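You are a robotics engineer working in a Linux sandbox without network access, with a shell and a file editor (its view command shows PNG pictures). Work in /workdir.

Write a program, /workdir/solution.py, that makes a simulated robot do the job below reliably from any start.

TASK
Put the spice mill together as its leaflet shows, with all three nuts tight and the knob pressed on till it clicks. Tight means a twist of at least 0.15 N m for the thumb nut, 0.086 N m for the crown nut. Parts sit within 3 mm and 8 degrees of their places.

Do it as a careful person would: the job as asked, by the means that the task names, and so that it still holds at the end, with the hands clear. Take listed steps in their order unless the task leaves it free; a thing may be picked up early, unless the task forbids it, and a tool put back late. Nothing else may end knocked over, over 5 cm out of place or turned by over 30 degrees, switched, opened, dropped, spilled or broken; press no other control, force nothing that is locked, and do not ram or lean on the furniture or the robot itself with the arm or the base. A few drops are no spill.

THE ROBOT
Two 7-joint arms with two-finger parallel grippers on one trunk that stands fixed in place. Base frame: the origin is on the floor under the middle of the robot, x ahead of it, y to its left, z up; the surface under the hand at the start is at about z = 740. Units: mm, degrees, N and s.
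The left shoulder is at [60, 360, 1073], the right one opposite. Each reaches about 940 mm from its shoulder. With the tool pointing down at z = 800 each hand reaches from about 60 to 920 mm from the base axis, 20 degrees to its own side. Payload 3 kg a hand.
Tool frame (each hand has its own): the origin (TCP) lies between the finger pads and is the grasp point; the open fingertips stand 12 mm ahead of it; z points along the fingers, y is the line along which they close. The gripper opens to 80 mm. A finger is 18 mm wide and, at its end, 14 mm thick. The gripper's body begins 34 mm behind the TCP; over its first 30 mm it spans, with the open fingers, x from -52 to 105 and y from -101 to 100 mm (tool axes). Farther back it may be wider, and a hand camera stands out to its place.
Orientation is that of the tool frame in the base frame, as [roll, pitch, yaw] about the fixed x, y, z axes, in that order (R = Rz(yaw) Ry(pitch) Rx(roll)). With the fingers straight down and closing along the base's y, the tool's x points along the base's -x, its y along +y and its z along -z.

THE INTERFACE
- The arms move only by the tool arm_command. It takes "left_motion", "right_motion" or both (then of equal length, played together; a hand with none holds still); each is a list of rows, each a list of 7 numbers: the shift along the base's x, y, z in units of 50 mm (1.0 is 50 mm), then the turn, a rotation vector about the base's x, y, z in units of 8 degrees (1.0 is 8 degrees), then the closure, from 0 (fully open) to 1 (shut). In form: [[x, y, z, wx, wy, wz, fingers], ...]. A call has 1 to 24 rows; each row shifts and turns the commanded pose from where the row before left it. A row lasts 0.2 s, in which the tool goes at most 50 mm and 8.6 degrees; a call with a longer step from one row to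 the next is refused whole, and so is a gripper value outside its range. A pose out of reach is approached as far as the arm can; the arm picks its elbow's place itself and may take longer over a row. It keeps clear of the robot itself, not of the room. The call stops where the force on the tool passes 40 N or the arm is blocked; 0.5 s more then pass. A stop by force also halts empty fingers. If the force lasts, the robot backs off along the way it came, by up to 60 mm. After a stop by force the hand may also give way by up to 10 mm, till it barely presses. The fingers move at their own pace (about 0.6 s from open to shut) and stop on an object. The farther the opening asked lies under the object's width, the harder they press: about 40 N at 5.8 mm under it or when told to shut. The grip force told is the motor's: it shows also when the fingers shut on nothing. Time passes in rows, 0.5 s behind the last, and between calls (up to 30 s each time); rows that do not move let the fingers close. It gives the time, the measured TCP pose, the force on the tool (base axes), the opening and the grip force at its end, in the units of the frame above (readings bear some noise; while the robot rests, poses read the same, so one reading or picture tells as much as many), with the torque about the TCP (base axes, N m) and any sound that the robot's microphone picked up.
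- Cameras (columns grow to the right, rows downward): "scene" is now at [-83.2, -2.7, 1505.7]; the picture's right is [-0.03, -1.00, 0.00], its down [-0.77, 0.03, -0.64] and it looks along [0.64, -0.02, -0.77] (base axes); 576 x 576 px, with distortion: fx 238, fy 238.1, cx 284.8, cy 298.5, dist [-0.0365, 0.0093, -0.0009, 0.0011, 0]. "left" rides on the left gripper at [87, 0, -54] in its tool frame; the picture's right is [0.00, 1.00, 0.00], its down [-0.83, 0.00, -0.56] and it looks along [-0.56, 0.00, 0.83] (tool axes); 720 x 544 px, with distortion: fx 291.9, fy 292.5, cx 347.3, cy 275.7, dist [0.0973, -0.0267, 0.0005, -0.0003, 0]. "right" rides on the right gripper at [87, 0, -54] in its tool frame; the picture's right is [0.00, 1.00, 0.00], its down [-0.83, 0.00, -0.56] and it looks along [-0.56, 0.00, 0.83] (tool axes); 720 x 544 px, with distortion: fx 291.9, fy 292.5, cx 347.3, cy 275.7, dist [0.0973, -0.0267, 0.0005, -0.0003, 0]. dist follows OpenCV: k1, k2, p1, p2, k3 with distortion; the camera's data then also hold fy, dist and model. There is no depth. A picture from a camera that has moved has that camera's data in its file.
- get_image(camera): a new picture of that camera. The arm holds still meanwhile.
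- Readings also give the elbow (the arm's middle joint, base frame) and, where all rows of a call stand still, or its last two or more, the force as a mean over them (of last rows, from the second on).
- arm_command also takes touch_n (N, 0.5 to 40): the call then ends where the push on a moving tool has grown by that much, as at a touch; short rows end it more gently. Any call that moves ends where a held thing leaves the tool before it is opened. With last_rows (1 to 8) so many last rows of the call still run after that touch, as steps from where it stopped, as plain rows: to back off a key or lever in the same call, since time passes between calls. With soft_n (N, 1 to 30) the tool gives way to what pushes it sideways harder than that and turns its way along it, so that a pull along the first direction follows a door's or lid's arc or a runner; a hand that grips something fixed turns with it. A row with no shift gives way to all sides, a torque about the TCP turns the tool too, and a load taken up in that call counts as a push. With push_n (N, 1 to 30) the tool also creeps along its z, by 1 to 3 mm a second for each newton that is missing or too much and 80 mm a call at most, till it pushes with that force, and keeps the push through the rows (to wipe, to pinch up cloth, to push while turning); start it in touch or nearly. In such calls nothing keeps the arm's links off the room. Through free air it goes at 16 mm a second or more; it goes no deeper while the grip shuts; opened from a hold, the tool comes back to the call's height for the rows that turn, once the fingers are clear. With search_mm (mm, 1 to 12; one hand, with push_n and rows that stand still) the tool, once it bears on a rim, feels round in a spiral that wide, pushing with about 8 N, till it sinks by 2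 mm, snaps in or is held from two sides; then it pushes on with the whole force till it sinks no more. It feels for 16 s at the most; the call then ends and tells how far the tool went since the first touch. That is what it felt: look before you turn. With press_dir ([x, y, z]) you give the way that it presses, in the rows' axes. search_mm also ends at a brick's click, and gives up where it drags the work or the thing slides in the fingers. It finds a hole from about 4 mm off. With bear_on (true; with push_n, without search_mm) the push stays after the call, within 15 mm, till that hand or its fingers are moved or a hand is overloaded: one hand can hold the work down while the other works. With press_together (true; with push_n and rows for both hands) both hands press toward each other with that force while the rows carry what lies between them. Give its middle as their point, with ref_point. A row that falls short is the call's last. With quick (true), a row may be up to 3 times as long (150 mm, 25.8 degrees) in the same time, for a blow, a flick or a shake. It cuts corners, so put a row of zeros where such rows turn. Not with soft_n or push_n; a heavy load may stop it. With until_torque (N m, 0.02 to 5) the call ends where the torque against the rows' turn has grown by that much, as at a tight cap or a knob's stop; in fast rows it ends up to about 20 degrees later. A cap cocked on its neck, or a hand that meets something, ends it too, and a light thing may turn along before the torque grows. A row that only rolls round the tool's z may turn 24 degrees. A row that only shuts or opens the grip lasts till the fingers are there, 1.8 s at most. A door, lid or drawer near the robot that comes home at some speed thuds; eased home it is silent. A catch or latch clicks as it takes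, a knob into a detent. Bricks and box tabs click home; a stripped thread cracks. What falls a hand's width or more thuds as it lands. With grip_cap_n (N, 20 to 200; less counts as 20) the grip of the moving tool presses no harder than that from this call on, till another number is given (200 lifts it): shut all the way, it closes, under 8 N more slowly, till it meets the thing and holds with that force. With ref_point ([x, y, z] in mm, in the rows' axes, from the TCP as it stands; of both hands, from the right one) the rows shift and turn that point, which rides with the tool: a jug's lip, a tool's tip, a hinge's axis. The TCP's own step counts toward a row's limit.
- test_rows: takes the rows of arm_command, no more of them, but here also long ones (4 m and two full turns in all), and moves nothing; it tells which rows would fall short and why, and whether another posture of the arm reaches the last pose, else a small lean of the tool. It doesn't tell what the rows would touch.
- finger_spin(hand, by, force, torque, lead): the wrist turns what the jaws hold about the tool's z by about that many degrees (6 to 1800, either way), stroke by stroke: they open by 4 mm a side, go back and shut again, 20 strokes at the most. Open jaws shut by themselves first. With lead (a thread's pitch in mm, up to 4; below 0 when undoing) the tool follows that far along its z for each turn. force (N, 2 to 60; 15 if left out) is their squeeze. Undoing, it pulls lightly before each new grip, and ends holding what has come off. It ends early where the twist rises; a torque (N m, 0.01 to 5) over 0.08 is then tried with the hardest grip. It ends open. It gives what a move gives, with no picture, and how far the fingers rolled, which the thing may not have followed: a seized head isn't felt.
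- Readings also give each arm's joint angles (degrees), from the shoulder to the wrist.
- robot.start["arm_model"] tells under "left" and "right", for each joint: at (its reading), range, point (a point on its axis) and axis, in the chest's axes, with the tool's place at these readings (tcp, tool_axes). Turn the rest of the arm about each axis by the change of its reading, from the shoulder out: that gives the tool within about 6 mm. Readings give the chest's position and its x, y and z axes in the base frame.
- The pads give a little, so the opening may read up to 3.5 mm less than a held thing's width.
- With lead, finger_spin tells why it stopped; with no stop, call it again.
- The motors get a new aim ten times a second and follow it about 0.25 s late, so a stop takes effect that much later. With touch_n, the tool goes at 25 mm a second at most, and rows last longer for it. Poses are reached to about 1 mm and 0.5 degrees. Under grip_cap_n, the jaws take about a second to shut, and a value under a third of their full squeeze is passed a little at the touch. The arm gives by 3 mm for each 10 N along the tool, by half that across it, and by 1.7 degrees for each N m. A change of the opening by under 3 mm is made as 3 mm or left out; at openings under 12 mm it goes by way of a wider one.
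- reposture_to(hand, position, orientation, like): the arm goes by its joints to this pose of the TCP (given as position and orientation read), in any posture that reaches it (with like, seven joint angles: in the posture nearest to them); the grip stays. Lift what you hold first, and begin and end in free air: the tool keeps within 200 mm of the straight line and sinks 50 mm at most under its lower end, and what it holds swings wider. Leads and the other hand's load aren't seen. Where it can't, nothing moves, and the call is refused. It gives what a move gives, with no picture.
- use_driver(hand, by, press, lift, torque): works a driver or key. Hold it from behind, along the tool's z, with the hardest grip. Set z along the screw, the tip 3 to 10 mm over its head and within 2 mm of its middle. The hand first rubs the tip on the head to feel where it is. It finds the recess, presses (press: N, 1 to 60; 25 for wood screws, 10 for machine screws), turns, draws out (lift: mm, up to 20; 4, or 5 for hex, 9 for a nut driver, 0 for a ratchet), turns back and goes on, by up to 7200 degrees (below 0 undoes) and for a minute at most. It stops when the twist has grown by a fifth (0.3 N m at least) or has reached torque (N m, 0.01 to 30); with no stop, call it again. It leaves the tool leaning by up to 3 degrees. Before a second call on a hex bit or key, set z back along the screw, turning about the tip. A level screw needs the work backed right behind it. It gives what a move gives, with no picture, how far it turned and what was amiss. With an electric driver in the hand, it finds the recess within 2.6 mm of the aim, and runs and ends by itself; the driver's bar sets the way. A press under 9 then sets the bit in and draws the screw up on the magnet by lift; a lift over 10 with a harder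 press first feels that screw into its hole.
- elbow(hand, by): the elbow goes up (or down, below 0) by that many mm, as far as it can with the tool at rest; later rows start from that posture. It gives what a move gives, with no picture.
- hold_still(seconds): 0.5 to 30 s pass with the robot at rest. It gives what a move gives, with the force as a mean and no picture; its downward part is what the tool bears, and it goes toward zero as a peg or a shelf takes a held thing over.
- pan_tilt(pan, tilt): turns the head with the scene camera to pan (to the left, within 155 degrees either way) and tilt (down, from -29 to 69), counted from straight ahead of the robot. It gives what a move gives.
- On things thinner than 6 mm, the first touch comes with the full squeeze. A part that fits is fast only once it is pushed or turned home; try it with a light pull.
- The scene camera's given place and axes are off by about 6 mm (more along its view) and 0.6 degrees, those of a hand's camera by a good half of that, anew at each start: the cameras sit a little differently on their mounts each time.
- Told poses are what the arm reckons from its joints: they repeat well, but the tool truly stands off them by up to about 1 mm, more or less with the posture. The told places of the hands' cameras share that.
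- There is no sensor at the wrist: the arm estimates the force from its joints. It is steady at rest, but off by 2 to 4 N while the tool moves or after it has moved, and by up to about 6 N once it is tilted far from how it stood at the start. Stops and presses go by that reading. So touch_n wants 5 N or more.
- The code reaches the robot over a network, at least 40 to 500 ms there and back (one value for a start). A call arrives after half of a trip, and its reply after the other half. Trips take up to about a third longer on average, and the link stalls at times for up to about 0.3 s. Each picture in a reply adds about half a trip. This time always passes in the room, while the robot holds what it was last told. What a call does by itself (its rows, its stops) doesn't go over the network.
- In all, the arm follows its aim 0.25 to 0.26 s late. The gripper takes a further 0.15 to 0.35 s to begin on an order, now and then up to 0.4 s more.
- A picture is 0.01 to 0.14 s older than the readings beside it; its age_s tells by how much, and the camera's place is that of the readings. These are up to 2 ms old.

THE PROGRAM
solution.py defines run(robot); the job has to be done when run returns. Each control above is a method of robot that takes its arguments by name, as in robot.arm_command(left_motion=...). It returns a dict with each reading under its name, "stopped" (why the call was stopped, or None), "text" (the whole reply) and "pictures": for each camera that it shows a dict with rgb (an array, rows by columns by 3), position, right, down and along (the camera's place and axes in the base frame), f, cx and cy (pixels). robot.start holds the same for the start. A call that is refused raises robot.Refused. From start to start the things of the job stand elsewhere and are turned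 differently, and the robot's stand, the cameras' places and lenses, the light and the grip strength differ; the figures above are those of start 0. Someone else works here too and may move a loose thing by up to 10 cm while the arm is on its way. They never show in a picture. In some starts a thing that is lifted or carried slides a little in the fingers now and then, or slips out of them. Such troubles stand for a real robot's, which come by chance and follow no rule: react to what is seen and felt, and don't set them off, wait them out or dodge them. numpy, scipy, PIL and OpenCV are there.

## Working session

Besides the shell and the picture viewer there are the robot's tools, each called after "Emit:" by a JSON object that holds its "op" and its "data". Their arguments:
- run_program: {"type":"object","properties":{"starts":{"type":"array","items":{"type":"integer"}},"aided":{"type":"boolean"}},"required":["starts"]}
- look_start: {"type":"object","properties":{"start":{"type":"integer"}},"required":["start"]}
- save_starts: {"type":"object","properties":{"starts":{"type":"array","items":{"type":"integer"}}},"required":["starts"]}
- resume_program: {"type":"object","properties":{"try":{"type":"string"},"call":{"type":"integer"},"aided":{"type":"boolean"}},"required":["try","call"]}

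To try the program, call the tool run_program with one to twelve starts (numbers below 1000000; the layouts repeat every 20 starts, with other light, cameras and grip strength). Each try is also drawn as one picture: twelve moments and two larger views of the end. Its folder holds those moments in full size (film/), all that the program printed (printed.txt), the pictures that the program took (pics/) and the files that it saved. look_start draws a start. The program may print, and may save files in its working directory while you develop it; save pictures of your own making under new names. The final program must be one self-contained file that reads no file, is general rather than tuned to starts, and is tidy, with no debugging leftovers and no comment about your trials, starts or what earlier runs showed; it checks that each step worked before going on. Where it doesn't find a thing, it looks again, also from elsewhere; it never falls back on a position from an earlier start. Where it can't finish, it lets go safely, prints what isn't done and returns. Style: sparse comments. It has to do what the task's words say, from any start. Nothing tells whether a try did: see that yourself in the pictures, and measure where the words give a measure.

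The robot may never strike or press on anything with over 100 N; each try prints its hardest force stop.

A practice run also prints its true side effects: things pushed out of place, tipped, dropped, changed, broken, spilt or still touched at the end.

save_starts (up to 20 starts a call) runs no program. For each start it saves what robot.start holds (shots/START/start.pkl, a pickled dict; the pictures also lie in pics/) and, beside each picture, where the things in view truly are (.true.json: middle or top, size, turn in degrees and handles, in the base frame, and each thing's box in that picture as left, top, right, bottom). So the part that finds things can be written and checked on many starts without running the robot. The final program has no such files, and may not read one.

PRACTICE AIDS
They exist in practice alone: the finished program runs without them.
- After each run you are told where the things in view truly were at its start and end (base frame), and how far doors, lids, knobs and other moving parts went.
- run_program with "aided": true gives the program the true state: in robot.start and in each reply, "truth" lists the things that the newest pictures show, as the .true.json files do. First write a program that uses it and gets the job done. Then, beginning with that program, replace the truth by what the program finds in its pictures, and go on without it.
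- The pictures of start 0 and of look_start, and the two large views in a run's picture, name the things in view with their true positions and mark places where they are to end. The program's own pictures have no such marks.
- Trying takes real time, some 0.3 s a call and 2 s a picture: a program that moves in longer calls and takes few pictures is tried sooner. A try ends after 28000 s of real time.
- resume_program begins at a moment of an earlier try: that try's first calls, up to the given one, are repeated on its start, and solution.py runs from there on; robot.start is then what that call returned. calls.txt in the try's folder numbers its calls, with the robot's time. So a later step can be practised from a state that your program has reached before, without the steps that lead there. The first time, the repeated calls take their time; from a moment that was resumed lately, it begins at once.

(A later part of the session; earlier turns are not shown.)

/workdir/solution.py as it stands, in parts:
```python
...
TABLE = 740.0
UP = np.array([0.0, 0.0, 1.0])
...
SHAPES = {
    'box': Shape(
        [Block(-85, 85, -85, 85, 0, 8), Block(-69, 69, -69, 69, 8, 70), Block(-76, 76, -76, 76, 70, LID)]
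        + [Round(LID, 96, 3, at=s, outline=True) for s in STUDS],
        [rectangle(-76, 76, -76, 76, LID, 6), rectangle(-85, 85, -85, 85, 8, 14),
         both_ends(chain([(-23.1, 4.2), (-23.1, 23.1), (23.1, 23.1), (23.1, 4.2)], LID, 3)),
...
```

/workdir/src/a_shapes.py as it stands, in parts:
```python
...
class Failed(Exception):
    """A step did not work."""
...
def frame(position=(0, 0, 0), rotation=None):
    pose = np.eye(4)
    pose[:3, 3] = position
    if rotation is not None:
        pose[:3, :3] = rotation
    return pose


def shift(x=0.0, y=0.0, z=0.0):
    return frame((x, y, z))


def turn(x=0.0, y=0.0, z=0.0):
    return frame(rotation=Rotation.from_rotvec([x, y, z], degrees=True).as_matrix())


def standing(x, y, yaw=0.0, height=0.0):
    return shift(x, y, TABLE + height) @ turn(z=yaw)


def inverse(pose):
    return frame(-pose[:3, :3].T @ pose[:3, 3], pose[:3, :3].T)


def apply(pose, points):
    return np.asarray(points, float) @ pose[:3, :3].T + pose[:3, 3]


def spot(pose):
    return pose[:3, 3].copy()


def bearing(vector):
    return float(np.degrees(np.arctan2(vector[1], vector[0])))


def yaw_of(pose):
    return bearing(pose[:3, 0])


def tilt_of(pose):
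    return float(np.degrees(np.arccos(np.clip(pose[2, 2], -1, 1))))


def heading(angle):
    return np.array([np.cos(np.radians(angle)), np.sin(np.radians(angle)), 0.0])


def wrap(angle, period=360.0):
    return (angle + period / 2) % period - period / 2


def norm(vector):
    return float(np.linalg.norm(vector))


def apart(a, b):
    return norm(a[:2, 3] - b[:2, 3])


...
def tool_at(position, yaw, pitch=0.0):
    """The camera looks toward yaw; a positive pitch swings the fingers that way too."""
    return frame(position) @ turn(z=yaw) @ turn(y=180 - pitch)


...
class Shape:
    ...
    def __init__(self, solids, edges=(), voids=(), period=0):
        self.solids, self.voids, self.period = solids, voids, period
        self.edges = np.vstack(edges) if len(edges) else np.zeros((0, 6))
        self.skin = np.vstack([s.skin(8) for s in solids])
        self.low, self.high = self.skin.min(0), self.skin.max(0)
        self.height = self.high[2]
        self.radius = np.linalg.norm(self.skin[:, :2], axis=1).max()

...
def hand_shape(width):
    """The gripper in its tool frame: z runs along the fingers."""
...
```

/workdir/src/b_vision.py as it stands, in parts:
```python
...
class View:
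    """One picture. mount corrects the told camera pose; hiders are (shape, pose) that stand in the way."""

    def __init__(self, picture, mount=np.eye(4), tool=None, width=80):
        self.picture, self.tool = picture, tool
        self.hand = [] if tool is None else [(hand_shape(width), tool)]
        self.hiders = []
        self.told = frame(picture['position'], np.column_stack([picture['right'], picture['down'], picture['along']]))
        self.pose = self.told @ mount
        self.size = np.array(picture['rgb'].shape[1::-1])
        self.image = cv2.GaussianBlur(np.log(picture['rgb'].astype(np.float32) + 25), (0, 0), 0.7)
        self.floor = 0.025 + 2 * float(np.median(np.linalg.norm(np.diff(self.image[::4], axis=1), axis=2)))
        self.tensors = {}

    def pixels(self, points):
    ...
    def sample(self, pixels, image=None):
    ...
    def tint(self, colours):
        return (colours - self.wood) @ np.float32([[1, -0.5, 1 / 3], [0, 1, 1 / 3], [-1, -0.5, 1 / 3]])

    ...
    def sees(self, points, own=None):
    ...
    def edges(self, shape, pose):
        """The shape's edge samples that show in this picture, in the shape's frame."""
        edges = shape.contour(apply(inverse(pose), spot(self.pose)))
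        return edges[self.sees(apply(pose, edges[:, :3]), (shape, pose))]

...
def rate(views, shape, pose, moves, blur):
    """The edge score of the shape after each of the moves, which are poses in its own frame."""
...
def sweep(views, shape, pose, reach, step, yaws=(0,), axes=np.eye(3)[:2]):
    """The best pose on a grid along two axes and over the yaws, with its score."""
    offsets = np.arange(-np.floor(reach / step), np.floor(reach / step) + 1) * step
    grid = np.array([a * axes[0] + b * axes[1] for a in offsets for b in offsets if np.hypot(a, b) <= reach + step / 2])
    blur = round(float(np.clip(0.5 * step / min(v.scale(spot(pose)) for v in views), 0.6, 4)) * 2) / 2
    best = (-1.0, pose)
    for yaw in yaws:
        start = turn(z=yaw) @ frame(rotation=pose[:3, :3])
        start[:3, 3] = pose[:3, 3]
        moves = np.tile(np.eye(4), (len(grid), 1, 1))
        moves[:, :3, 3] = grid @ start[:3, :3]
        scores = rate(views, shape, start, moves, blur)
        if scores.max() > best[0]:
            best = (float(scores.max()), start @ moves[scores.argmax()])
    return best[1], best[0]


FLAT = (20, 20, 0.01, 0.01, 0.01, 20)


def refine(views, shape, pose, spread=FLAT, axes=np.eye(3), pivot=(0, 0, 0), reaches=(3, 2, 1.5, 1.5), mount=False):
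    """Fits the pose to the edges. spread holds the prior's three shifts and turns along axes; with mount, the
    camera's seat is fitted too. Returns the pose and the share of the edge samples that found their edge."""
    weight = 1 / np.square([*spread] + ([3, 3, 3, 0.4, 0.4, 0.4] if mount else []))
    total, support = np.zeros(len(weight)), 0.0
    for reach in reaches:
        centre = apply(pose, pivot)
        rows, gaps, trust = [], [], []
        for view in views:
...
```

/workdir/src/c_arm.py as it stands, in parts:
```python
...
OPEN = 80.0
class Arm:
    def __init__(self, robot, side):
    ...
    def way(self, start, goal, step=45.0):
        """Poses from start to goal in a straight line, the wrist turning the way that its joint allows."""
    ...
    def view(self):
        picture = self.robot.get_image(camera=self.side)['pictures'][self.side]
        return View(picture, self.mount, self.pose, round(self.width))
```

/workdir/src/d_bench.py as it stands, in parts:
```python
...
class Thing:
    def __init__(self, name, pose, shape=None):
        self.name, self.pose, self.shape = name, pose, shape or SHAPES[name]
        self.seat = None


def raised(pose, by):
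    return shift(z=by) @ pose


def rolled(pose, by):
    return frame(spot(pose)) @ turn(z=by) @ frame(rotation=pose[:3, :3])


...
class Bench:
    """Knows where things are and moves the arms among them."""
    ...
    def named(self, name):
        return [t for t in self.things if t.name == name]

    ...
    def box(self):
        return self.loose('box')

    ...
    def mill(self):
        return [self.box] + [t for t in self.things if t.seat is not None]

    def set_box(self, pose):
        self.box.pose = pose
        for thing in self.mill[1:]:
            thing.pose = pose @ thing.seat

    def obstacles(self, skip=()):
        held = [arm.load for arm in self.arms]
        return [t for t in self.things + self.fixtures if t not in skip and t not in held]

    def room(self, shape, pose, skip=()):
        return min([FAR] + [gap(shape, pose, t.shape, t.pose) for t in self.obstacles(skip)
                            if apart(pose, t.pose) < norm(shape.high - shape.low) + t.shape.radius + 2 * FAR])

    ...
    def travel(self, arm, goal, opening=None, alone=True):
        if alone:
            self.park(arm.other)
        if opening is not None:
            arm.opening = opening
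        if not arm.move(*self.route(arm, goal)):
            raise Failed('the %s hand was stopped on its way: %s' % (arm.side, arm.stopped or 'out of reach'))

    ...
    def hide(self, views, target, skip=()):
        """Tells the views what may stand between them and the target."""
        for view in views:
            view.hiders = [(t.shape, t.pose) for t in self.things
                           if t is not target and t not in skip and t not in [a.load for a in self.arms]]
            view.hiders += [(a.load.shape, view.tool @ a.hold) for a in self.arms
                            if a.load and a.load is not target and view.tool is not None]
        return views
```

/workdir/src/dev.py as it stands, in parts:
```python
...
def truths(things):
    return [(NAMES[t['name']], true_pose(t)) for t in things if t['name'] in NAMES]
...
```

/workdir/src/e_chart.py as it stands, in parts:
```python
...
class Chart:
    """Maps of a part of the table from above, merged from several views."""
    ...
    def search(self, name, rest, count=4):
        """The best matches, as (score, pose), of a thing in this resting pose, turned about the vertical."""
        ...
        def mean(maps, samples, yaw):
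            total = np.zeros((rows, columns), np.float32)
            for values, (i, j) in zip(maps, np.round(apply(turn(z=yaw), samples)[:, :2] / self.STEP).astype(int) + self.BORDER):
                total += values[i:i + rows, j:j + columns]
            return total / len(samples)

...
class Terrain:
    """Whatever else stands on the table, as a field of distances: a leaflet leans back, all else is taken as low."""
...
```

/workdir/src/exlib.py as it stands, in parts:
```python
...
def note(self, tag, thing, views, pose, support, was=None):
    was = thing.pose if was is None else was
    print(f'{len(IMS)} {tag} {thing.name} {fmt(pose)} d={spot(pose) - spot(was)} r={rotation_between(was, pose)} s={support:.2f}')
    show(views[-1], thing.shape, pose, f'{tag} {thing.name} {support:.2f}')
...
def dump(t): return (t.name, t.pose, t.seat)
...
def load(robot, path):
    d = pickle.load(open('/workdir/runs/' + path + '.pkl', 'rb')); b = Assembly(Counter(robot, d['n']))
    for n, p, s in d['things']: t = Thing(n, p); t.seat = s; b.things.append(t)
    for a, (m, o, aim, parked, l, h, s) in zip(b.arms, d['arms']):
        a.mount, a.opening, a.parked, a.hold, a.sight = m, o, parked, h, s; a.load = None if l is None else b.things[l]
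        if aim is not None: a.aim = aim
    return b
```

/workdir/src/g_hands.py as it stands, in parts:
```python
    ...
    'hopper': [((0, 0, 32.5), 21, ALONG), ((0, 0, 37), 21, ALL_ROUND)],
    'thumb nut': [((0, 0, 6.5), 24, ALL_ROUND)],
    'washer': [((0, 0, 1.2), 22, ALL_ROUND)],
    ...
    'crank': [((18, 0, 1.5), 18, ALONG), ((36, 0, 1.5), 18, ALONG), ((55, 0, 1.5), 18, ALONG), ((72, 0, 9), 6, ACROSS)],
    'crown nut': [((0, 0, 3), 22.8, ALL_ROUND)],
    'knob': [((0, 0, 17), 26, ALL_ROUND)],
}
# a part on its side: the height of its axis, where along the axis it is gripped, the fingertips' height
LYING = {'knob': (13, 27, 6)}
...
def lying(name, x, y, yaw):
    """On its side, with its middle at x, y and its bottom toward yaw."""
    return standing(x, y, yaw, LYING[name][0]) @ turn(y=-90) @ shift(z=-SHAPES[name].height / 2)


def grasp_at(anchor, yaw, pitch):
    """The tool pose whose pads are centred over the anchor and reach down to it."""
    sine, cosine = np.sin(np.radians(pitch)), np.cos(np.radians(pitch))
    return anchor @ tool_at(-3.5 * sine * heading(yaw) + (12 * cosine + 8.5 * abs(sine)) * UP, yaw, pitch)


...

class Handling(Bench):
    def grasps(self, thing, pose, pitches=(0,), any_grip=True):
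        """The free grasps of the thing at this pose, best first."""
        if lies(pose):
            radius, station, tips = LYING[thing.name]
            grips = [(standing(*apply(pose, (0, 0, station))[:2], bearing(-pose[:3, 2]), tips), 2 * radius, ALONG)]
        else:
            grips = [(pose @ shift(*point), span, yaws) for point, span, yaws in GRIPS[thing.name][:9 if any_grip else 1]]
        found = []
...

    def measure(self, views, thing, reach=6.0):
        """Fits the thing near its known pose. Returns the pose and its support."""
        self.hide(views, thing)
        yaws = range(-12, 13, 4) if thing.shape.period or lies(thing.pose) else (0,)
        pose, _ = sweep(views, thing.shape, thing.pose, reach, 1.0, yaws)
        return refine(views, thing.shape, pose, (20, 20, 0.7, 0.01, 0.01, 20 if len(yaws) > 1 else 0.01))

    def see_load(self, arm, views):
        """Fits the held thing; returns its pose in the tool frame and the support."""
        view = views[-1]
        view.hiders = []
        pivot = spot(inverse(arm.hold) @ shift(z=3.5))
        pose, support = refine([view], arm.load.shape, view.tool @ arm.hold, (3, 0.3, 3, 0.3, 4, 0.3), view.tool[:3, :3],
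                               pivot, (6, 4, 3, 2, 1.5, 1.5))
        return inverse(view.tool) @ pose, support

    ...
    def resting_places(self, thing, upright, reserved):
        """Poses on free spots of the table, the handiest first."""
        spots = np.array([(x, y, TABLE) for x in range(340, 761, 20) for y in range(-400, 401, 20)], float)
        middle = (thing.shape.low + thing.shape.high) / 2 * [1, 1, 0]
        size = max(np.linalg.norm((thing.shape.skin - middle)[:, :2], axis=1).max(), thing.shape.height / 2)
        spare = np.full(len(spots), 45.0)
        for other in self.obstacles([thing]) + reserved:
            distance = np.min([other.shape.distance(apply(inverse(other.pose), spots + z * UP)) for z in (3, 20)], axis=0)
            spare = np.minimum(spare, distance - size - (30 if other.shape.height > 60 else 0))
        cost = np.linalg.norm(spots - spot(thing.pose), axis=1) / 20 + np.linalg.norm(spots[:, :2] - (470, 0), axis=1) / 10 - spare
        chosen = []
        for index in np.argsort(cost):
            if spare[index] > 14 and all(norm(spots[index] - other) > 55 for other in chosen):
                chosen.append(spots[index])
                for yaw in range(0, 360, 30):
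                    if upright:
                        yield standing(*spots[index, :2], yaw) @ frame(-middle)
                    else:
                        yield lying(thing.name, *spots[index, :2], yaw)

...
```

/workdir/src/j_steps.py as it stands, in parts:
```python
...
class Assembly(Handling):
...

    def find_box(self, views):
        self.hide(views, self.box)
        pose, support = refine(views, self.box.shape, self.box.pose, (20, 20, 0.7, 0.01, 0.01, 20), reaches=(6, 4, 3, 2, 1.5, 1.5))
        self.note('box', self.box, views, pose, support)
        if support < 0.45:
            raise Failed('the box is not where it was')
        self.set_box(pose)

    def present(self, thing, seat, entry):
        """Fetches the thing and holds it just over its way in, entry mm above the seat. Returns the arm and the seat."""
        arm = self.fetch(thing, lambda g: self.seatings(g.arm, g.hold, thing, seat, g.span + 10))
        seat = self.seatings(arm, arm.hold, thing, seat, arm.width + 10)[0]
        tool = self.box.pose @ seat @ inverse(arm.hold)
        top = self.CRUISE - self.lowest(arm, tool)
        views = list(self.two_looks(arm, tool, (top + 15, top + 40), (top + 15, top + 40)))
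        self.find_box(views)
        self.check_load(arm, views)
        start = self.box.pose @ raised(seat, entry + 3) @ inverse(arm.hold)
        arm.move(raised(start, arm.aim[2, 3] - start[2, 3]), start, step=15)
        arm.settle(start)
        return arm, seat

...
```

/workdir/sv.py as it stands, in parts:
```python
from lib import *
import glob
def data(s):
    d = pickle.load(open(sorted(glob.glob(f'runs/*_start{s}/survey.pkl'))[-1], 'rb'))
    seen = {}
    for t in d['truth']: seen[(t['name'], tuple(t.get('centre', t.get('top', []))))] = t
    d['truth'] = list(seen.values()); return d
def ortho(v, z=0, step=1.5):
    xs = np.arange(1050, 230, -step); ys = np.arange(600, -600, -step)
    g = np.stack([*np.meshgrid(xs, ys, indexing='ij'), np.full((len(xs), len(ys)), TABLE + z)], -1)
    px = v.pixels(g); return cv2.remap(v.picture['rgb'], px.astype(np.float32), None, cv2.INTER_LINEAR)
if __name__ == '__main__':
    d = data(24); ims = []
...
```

```bash
cd /workdir && cat > src/f_survey.py <<'EOF'


# ---------------------------------------------------------------- finding things

# the easily mistaken ones come last, when the others' places are taken
PARTS = ('hopper', 'crank', 'ring', 'collar', 'block', 'spindle', 'drawer', 'washer', 'cone',
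         'thumb nut', 'thumb nut', 'spacer', 'crown nut', 'knob')
LABEL = np.array([(x, -69.2, z) for x in range(-20, 21, 4) for z in range(55, 64, 2)])
STATIONS = ((520, 330, -24), (720, 330, -12), (720, 90, -12), (520, 90, -24))
DETOURS = ((0, 0, 0), (-50, 40, 20), (-20, -50, -20))

# a part on its side: the height of its axis, where along the axis it is gripped, the fingertips' height
LYING = {'knob': (13, 27, 6)}


def lies(pose):
    return 45 < tilt_of(pose) < 135


def lying(name, x, y, yaw):
    """On its side, with its middle at x, y and its bottom toward yaw."""
    return standing(x, y, yaw, LYING[name][0]) @ turn(y=-90) @ shift(z=-SHAPES[name].height / 2)


def rests(name):
    return [np.eye(4)] + ([shift(z=-TABLE) @ lying(name, 0, 0, 0)] if name in LYING else [])


class Survey(Bench):
    surveys = 0
    calibrated = False

    def survey(self):
        """Looks over the whole table, from other places each time, and finds everything anew."""
        views = self.overview()
        self.spot_box(views)
        views += self.box_views()
        if not self.calibrated:
            self.calibrate(views)
        self.find_box(views[-8:], 10)
        self.spot_parts(views)

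    def overview(self):
        dx, dy, yaw = DETOURS[self.surveys % len(DETOURS)]
        self.surveys += 1
        views = []
        for arm in sorted(self.arms, key=lambda arm: arm.parked):
            for x, y, pitch in STATIONS:
                self.travel(arm, tool_at([x + dx, arm.sign * (y + dy), TABLE + 260], arm.sign * yaw, pitch), OPEN)
                views.append(arm.view())
        return views

    def box_views(self):
        views = []
        for arm in sorted(self.arms, key=lambda arm: arm.parked):
            ahead = bearing(spot(self.box.pose) - arm.shoulder)
            for back, side, height, yaw, pitch in ((110, 90, 190, 0, 0), (60, -90, 215, 0, -25), (20, 0, 200, 60, 0), (20, 0, 200, -60, 0)):
                place = spot(self.box.pose) + side * heading(ahead + 90) + height * UP
                poses = (tool_at(place - k * heading(ahead), ahead + yaw, pitch) for k in range(back, 400, 20))
                self.travel(arm, next(filter(arm.reaches, poses)))
                views.append(arm.view())
        return views

    def spot_box(self, views):
        score, pose = Chart(views).search('box', np.eye(4), 1)[0]
        if score < 0.2:
            raise Failed('the box is not to be seen')
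        if self.named('box'):
            self.set_box(rolled(pose, 90 * round(wrap(yaw_of(self.box.pose) - yaw_of(pose)) / 90)))
        else:
            self.things.append(Thing('box', pose))

    def calibrate(self, views):
        """Finds, on the box, how each hand's camera truly sits."""
        for _ in range(2):
            for arm in self.arms:
                own = [view for view in views if view.arm is arm]
                pose, support = refine(own[-4:], self.box.shape, self.box.pose, UPRIGHT, reaches=(14, 10, 7, 5, 3, 2, 1.5, 1.5), mount=True)
                if support < 0.4:
                    raise Failed('the box does not show clearly')
                arm.mount = inverse(own[-1].told) @ own[-1].pose
                for view in own:
                    view.pose = view.told @ arm.mount
            self.set_box(pose)
            self.face_box(views)
        self.calibrated = True

    def face_box(self, views):
        """Tells the box's front by its studs and notches and by the yellow label over the drawer."""
        def merit(pose):
            seen = [(view, view.sees(apply(pose, LABEL), (self.box.shape, pose))) for view in views]
            tints = [np.quantile(view.tint(view.sample(view.pixels(apply(pose, LABEL[shown]))))[:, 1], 0.8)
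                     for view, shown in seen if shown.mean() > 0.6]
            return rate(views, self.box.shape, pose, [np.eye(4)], 1.0)[0] + (np.median(tints) if tints else 0.06)

        self.set_box(max((self.box.pose @ turn(z=yaw) for yaw in (0, 90, 180, 270)), key=merit))

    def find_box(self, views, reach=6):
        self.hide(views, self.box)
        pose, support = refine(views, self.box.shape, self.box.pose, UPRIGHT, reaches=(reach, 4, 3, 2, 1.5, 1.5))
        self.note('box', self.box, views, pose, support)
        if support < 0.45:
            raise Failed('the box is not where it was')
        self.set_box(pose)

    def measure(self, views, thing, reach=6.0, arc=12):
        """Fits the thing near its known pose. Returns the pose and its support."""
        self.hide(views, thing)
        turns = thing.shape.period or lies(thing.pose)
        yaws = range(-90, 90, 6) if thing.name == 'ring' else range(-arc, arc + 1, 4) if turns else (0,)
        pose, _ = sweep(views, thing.shape, thing.pose, reach, reach / 6, yaws)
        return refine(views, thing.shape, pose, UPRIGHT[:5] + (20 if turns else 0.01,))

    def spot_parts(self, views):
        self.things, self.fixtures = self.mill, []
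        chart = Chart(self.hide(views, None))
        wanted = list(PARTS)
        for thing in self.mill[1:]:
            wanted.remove(thing.name)
        for name in wanted:
            if name == 'spindle':
                matches = [(1.0, block.pose @ shift(z=6)) for block in self.named('block')]
            else:
                matches = [match for rest in rests(name) for match in chart.search(name, rest, 8)]
            for score, pose in sorted(matches, key=lambda match: -match[0]):
                if score > 0.14 and self.admit(Thing(name, pose), views):
                    break
        self.fixtures = [Thing('clutter', standing(0, 0), Terrain(chart, self.things))]

    def admit(self, thing, views):
        """Adds the thing to the known ones if its place is free and the nearest pictures bear it out."""
        hosts = self.named('block') if thing.name == 'spindle' else []
        if self.room(thing.shape, thing.pose, hosts) < -3:
            return False
        views = sorted((v for v in self.hide(views, thing) if len(v.edges(thing.shape, thing.pose)) > 0.4 * len(thing.shape.edges)),
                       key=lambda view: norm(spot(view.pose) - spot(thing.pose)))[:4]
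        if not views:
            return False
        pose, support = self.measure(views, thing, 12 if thing.name == 'drawer' else 3, 4)
        self.note('spotted', thing, views[:1], pose, support)
        if support > 0.3:
            thing.pose = pose
            self.things.append(thing)
        return support > 0.3
EOF
python3 - <<'EOF'
p='/workdir/src/g_hands.py'; s=open(p).read()
a=s.index("# a part on its side"); b=s.index("def grasp_at")
s=s[:a]+"\n\n"+s[b:]
a=s.index("    def measure("); b=s.index("    def see_load")
s=s[:a]+s[b:]
s=s.replace("class Handling(Bench)","class Handling(Survey)")
open(p,'w').write(s)
p='/workdir/src/j_steps.py'; s=open(p).read()
a=s.index("    def find_box("); b=s.index("    def present")
s=s[:a]+s[b:]
open(p,'w').write(s)
p='/workdir/src/b_vision.py'; s=open(p).read()
s=s.replace("FLAT = (20, 20, 0.01, 0.01, 0.01, 20)","UPRIGHT = (20, 20, 0.7, 0.01, 0.01, 20)").replace("spread=FLAT","spread")
s=s.replace("""    def __init__(self, picture, mount=np.eye(4), tool=None, width=80):
        self.picture, self.tool = picture, tool
        self.hand = [] if tool is None else [(hand_shape(width), tool)]
""","""    def __init__(self, picture, arm):
        self.picture, self.arm, self.tool = picture, arm, arm.pose
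        self.hand = [(hand_shape(round(arm.width)), self.tool)]
""").replace("self.pose = self.told @ mount","self.pose = self.told @ arm.mount")
s=s.replace('"""One picture. mount corrects the told camera pose; hiders are (shape, pose) that stand in the way."""','"""One picture of a hand\'s camera; hiders are (shape, pose) that stand in the way."""')
open(p,'w').write(s)
p='/workdir/src/c_arm.py'; s=open(p).read()
s=s.replace("""        picture = self.robot.get_image(camera=self.side)['pictures'][self.side]
        return View(picture, self.mount, self.pose, round(self.width))""","""        return View(self.robot.get_image(camera=self.side)['pictures'][self.side], self)""")
open(p,'w').write(s)
p='/workdir/src/d_bench.py'; s=open(p).read()
s=s.replace("""            view.hiders += [(a.load.shape, view.tool @ a.hold) for a in self.arms
                            if a.load and a.load is not target and view.tool is not None]
""","""            if view.arm.load and view.arm.load is not target:
                view.hiders.append((view.arm.load.shape, view.tool @ view.arm.hold))
""")
open(p,'w').write(s)
EOF
cat > sv8.py <<'EOF'
from sv import *
import sys, types
class R:
    start=pickle.load(open('shots/1/start.pkl','rb')); Refused=Exception
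def mk(arm,p,tool):
    v=View(p,types.SimpleNamespace(pose=tool,width=80,mount=arm.mount)); v.arm=arm; return v
def bench(s,verbose=True):
    d=data(s); T=truths(d['truth']); b=Assembly(R); A={a.side:a for a in b.arms}; log=[]
    Bench.note=lambda self,tag,thing,views,pose,support,was=None: log.append((thing.name,pose,support)) if tag=='spotted' else None
    b.overview=lambda:[mk(A[sd],p,t) for sd,p,t in d['survey']]
    b.box_views=lambda:[mk(A[sd],p,t) for sd,p,t in d['calib']]
    t0=time.time(); b.survey(); out=[]
    for t in b.things:
        q=min((p for n,p in T if n==t.name),key=lambda p:apart(p,t.pose))
        per=360 if t.name in('box','knob') else t.shape.period
        ye=wrap((bearing(t.pose[:3,2])-bearing(q[:3,2])) if t.name=='knob' else yaw_of(t.pose)-yaw_of(q),per) if per else 0
        sup=[x[2] for x in log if x[1] is t.pose]
        out.append(f'{t.name[:4]}{"!!!" if apart(q,t.pose)>4 or abs(ye)>6 else ""} {apart(q,t.pose):.0f}/{ye:.0f}/{sup[0]*100 if sup else 0:.0f}')
    h=b.fixtures[0].shape.heights; r=np.argwhere(h>40); lf=[t['centre'] for t in d['truth'] if t['name']=='spice mill leaflet'][0]
    if verbose: print(s,len(b.things),len(log),f'{time.time()-t0:.0f}s',' '.join(out),'leaf',(r[:,0].min()*4+240-round(lf[0]-97),r[:,1].min()*4-600-round(lf[1]-210),r[:,1].max()*4-600-round(lf[1]+210)) if len(r) else None,flush=True)
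    pickle.dump(([(t.name,t.pose) for t in b.things],b.fixtures[0].shape.__dict__),open(f'pics/bench{s}.pkl','wb'))
    return b
if __name__=='__main__':
    for s in map(int,sys.argv[1:]): bench(s)
EOF
(python3 sv8.py 20 21 22 23 24 25 26 > /tmp/a.txt 2>&1 &  python3 sv8.py 27 28 29 30 31 32 33 > /tmp/b.txt 2>&1; wait); cat /tmp/a.txt /tmp/b.txt
```

```text
20 15 15 21s box 0/-0/0 hopp 1/-0/88 cran 1/1/81 ring 0/0/83 coll 0/0/81 bloc 1/0/94 spin 1/-4/88 draw 1/0/78 wash 1/0/90 cone 1/0/84 thum 1/0/88 thum 1/0/88 spac 1/0/75 crow 1/0/73 knob!!! 6/19/76 leaf (np.int64(7), np.int64(-6), np.int64(6))
21 15 14 21s box 1/0/0 hopp 1/0/86 cran 1/0/65 ring 1/-0/83 coll 1/0/71 bloc 0/-0/81 spin 0/4/73 draw 1/0/77 wash 1/0/56 cone 1/0/83 thum 1/0/76 thum 1/0/79 spac 1/0/67 crow!!! 118/0/64 knob!!! 2/7/75 leaf (np.int64(0), np.int64(-6), np.int64(10))
22 15 15 20s box 0/0/0 hopp 1/-0/79 cran 1/1/72 ring 0/0/90 coll 1/0/76 bloc 1/-0/72 spin 1/-0/74 draw 2/0/66 wash 1/0/98 cone 0/0/78 thum 1/0/83 thum 0/0/84 spac 0/0/73 crow 1/0/84 knob!!! 1/-8/82 leaf (np.int64(4), np.int64(-12), np.int64(8))
23 15 14 21s box 0/0/0 hopp 1/-0/91 cran 1/1/81 ring 0/0/93 coll 0/0/80 bloc 1/-0/97 spin 1/-4/88 draw 1/0/73 wash 1/0/89 cone 1/0/85 thum 0/0/91 thum 0/0/95 spac 1/0/69 crow 1/0/71 knob 1/6/75 leaf (np.int64(4), np.int64(-6), np.int64(6))
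24 15 14 21s box 0/0/0 hopp 0/-0/76 cran 1/0/86 ring 0/1/83 coll 1/0/85 bloc 1/-1/94 spin 1/3/80 draw 2/-0/83 wash 1/0/95 cone 0/0/89 thum 1/0/94 thum 1/0/96 spac 1/0/78 crow!!! 377/0/47 knob 1/-2/82 leaf (np.int64(9), np.int64(-6), np.int64(6))
25 15 14 21s box 1/1/0 hopp 1/-0/84 cran 1/0/74 ring 0/0/75 coll 1/0/72 bloc 1/0/84 spin 1/0/88 draw 2/1/64 wash 0/0/75 cone 0/0/73 thum 1/0/92 thum 1/0/94 spac 0/0/68 crow!!! 262/0/41 knob!!! 3/-9/76 leaf (np.int64(3), np.int64(-8), np.int64(8))
26 15 14 21s box 0/-0/0 hopp 1/0/79 cran 0/-1/85 ring 1/-0/92 coll 0/0/74 bloc 1/-0/96 spin 1/-0/90 draw 0/0/65 wash 1/0/89 cone 0/0/87 thum 1/0/86 thum 1/0/88 spac 0/0/82 crow!!! 588/0/41 knob 0/1/78 leaf (np.int64(0), np.int64(-4), np.int64(8))
27 15 14 21s box 0/0/0 hopp 0/-0/91 cran 1/0/75 ring 0/1/91 coll 1/0/83 bloc 1/-1/87 spin 0/3/81 draw 1/0/55 wash 0/0/86 cone 0/0/86 thum 1/0/75 thum 1/0/74 spac 0/0/76 crow!!! 431/0/38 knob 0/2/74 leaf (np.int64(2), np.int64(-7), np.int64(9))
28 15 14 20s box 1/0/0 hopp 1/-0/78 cran 1/0/92 ring 0/0/77 coll 1/0/76 bloc 0/-0/90 spin 1/-0/74 draw 1/-0/58 wash 1/0/78 cone 0/0/77 thum 0/0/97 thum 0/0/96 spac 0/0/81 crow!!! 540/0/47 knob!!! 2/7/68 leaf (np.int64(0), np.int64(-6), np.int64(10))
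29 15 14 21s box 1/-0/0 hopp 2/-0/64 cran 1/-0/87 ring 0/1/60 coll 1/0/82 bloc 1/0/66 spin 1/-4/66 draw 1/-0/69 wash 1/0/86 cone 1/0/75 thum 1/0/83 thum 0/0/82 spac 2/0/65 crow!!! 119/0/46 knob!!! 5/14/78 leaf (np.int64(6), np.int64(-16), np.int64(8))
30 15 14 21s box 0/0/0 hopp 0/0/93 cran 1/-0/83 ring 0/1/89 coll 1/0/91 bloc 1/-0/97 spin 1/-0/81 draw 2/0/76 wash 0/0/82 cone 1/0/90 thum 1/0/86 thum 1/0/86 spac 1/0/85 crow 1/0/70 knob!!! 2/-7/77 leaf (np.int64(2), np.int64(-8), np.int64(12))
31 15 14 21s box 0/-0/0 hopp 0/0/92 cran 0/0/90 ring 1/0/69 coll 0/0/83 bloc 1/0/95 spin 1/-4/90 draw 1/-2/46 wash 1/0/91 cone 0/0/91 thum 0/0/75 thum 0/0/76 spac 0/0/72 crow!!! 138/0/42 knob!!! 2/-7/87 leaf (np.int64(6), np.int64(-2), np.int64(10))
32 15 14 22s box 1/-0/0 hopp 0/-0/79 cran 1/0/78 ring 1/-0/92 coll 1/0/87 bloc 1/-0/95 spin 1/-0/83 draw 2/-0/59 wash 1/0/86 cone 1/0/87 thum 1/0/76 thum 1/0/75 spac 1/0/77 crow 1/0/88 knob 1/-2/84 leaf (np.int64(0), np.int64(-6), np.int64(26))
33 15 14 20s box 1/-0/0 hopp 2/-0/89 cran 2/-0/74 ring 1/-0/90 coll 1/0/73 bloc 2/-0/82 spin 2/-5/79 draw 1/0/54 wash 2/0/81 cone 1/0/85 thum 1/0/73 thum 1/0/76 spac 1/0/67 crow 0/0/69 knob!!! 6/-20/79 leaf (np.int64(2), np.int64(-8), np.int64(8))
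```

```bash
cd /workdir && cat > sv9.py <<'EOF'
from sv8 import *
for s in (21,24,26):
    d=data(s); T=truths(d['truth'])
    mounts,pose=pickle.load(open(f'pics/mount{s}.pkl','rb'))
    b=Assembly(R); A={a.side:a for a in b.arms}
    for a in b.arms: a.mount=mounts[a.side]
    for vs in (d['survey'],d['survey']+d['calib']):
        views=[mk(A[sd],p,t) for sd,p,t in vs]
        for v in views: v.hiders=[(SHAPES['box'],pose)]
        ch=Chart(views)
        print(s,[(round(sc,2),min(((round(apart(p,q)),n) for n,q in T)),spot(p)[:2]) for sc,p in ch.search('crown nut',np.eye(4),5)])
EOF
python3 sv9.py
```

```text
21 [(0.43, (2, 'washer'), array([742., -98.])), (0.36, (1, 'crown nut'), array([ 642., -164.])), (0.24, (186, 'ring'), array([864., 124.])), (0.23, (241, 'ring'), array([910.,  90.])), (0.22, (217, 'washer'), array([ 958., -134.]))]
21 [(0.4, (3, 'washer'), array([742., -96.])), (0.35, (1, 'crown nut'), array([ 642., -164.])), (0.2, (219, 'washer'), array([ 960., -134.])), (0.2, (6, 'cone'), array([416., 254.])), (0.19, (241, 'ring'), array([910.,  90.]))]
24 [(0.49, (1, 'washer'), array([ 416., -312.])), (0.33, (2, 'crown nut'), array([ 784., -222.])), (0.25, (3, 'cone'), array([538., 140.])), (0.21, (168, 'thumb nut'), array([ 526., -518.])), (0.2, (151, 'thumb nut'), array([ 554., -522.]))]
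24 [(0.43, (1, 'washer'), array([ 416., -312.])), (0.33, (2, 'crown nut'), array([ 784., -222.])), (0.24, (1, 'cone'), array([536., 140.])), (0.21, (168, 'thumb nut'), array([ 526., -518.])), (0.2, (151, 'thumb nut'), array([ 554., -522.]))]
26 [(0.49, (2, 'washer'), array([464., 186.])), (0.4, (0, 'crown nut'), array([ 516., -396.])), (0.26, (2, 'cone'), array([524., -42.])), (0.19, (202, 'hopper'), array([820., 190.])), (0.19, (218, 'box'), array([864.,  68.]))]
26 [(0.44, (2, 'washer'), array([464., 186.])), (0.41, (0, 'crown nut'), array([ 516., -396.])), (0.18, (80, 'crown nut'), array([ 552., -468.])), (0.18, (75, 'crown nut'), array([ 526., -470.])), (0.18, (202, 'hopper'), array([820., 190.]))]
```

```bash
cd /workdir && python3 - <<'EOF'
p='/workdir/src/f_survey.py'; s=open(p).read()
s=s.replace("""        if self.room(thing.shape, thing.pose, hosts) < -3:
            return False
""","""        if self.room(thing.shape, thing.pose, hosts) < -3 or any(
                norm(thing.middle - other.middle) < 12 for other in self.obstacles(hosts)):
            return False
""")
s=s.replace("""    def measure(self, views, thing, reach=6.0, arc=12):""","""    def measure(self, views, thing, reach=6.0):""")
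s=s.replace("""        turns = thing.shape.period or lies(thing.pose)
        yaws = range(-90, 90, 6) if thing.name == 'ring' else range(-arc, arc + 1, 4) if turns else (0,)
        pose, _ = sweep(views, thing.shape, thing.pose, reach, reach / 6, yaws)
        return refine(views, thing.shape, pose, UPRIGHT[:5] + (20 if turns else 0.01,))
""","""        arc = 90 if thing.name == 'ring' else 24 if lies(thing.pose) else 8 if thing.shape.period else 0
        pose, _ = sweep(views, thing.shape, thing.pose, reach, reach / 6, range(-arc, arc + 1, 4))
        return refine(views, thing.shape, pose, UPRIGHT[:5] + (20 if arc else 0.01,), pivot=thing.shape.middle)
""")
s=s.replace("12 if thing.name == 'drawer' else 3, 4)","12 if thing.name == 'drawer' else 4)")
open(p,'w').write(s)
p='/workdir/src/a_shapes.py'; s=open(p).read()
s=s.replace("        self.height = self.high[2]\n","        self.middle, self.height = (self.low + self.high) / 2, self.high[2]\n")
open(p,'w').write(s)
p='/workdir/src/b_vision.py'; s=open(p).read()
s=s.replace("""        start = turn(z=yaw) @ frame(rotation=pose[:3, :3])
        start[:3, 3] = pose[:3, 3]
""","""        pivot = apply(pose, shape.middle)
        start = frame(pivot) @ turn(z=yaw) @ frame(-pivot) @ pose
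""")
open(p,'w').write(s)
p='/workdir/src/d_bench.py'; s=open(p).read()
s=s.replace("""        self.seat = None

""","""        self.seat = None

    @property
    def middle(self):
        return apply(self.pose, self.shape.middle)

""",1)
open(p,'w').write(s)
p='/workdir/src/g_hands.py'; s=open(p).read()
s=s.replace("(thing.shape.low + thing.shape.high) / 2","thing.shape.middle")
open(p,'w').write(s)
EOF
sed -i "s/'leaf',(r\[:,0\].*if len(r) else None,flush/flush/" sv8.py
(python3 sv8.py 20 21 22 23 24 25 26 > /tmp/a.txt 2>&1 &  python3 sv8.py 27 28 29 30 31 32 33 > /tmp/b.txt 2>&1; wait); cat /tmp/a.txt /tmp/b.txt | awk '{print $1,$2,$3,$4,$(NF-7),$(NF-6),$(NF-5),$(NF-4),$(NF-3),$(NF-2),$(NF-1),$NF}'; grep -o '[a-z]*!!!' /tmp/a.txt /tmp/b.txt | sort | uniq -c
```

```text
20 15 14 21s thum 0/0/75 spac 1/0/75 crow 1/0/73 knob!!! 6/19/76
21 15 14 19s thum 0/0/70 spac 1/0/66 crow 1/0/60 knob!!! 2/7/75
22 15 14 19s thum 1/0/78 spac 0/0/72 crow 1/0/83 knob!!! 1/-8/82
23 15 14 18s thum 0/0/95 spac 1/0/69 crow 1/0/71 knob 1/6/74
24 15 14 18s thum 1/0/87 spac 1/0/77 crow 1/0/74 knob 1/-2/82
25 15 14 19s thum 1/0/91 spac 0/0/68 crow 1/0/74 knob!!! 3/-9/76
26 15 14 21s thum 1/0/65 spac 0/0/81 crow 1/0/73 knob 0/1/78
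27 15 14 21s thum 1/0/90 spac 0/0/75 crow 1/0/69 knob 0/2/75
28 15 14 19s thum 1/0/93 spac 0/0/81 crow 0/0/86 knob!!! 2/7/68
29 15 14 19s thum 0/0/82 spac 2/0/63 crow 1/0/73 knob!!! 5/14/77
30 15 14 18s thum 0/0/80 spac 1/0/85 crow 1/0/68 knob!!! 2/-7/77
31 15 14 18s thum 1/0/89 spac 0/0/72 crow 0/0/86 knob!!! 2/-7/87
32 15 14 19s thum 1/0/75 spac 1/0/76 crow 1/0/87 knob 1/-2/84
33 15 14 20s thum 1/0/81 spac 1/0/67 crow 0/0/68 knob!!! 6/-20/78
      4 /tmp/a.txt:knob!!!
      4 /tmp/a.txt:spin!!!
      5 /tmp/b.txt:knob!!!
      2 /tmp/b.txt:spin!!!
```

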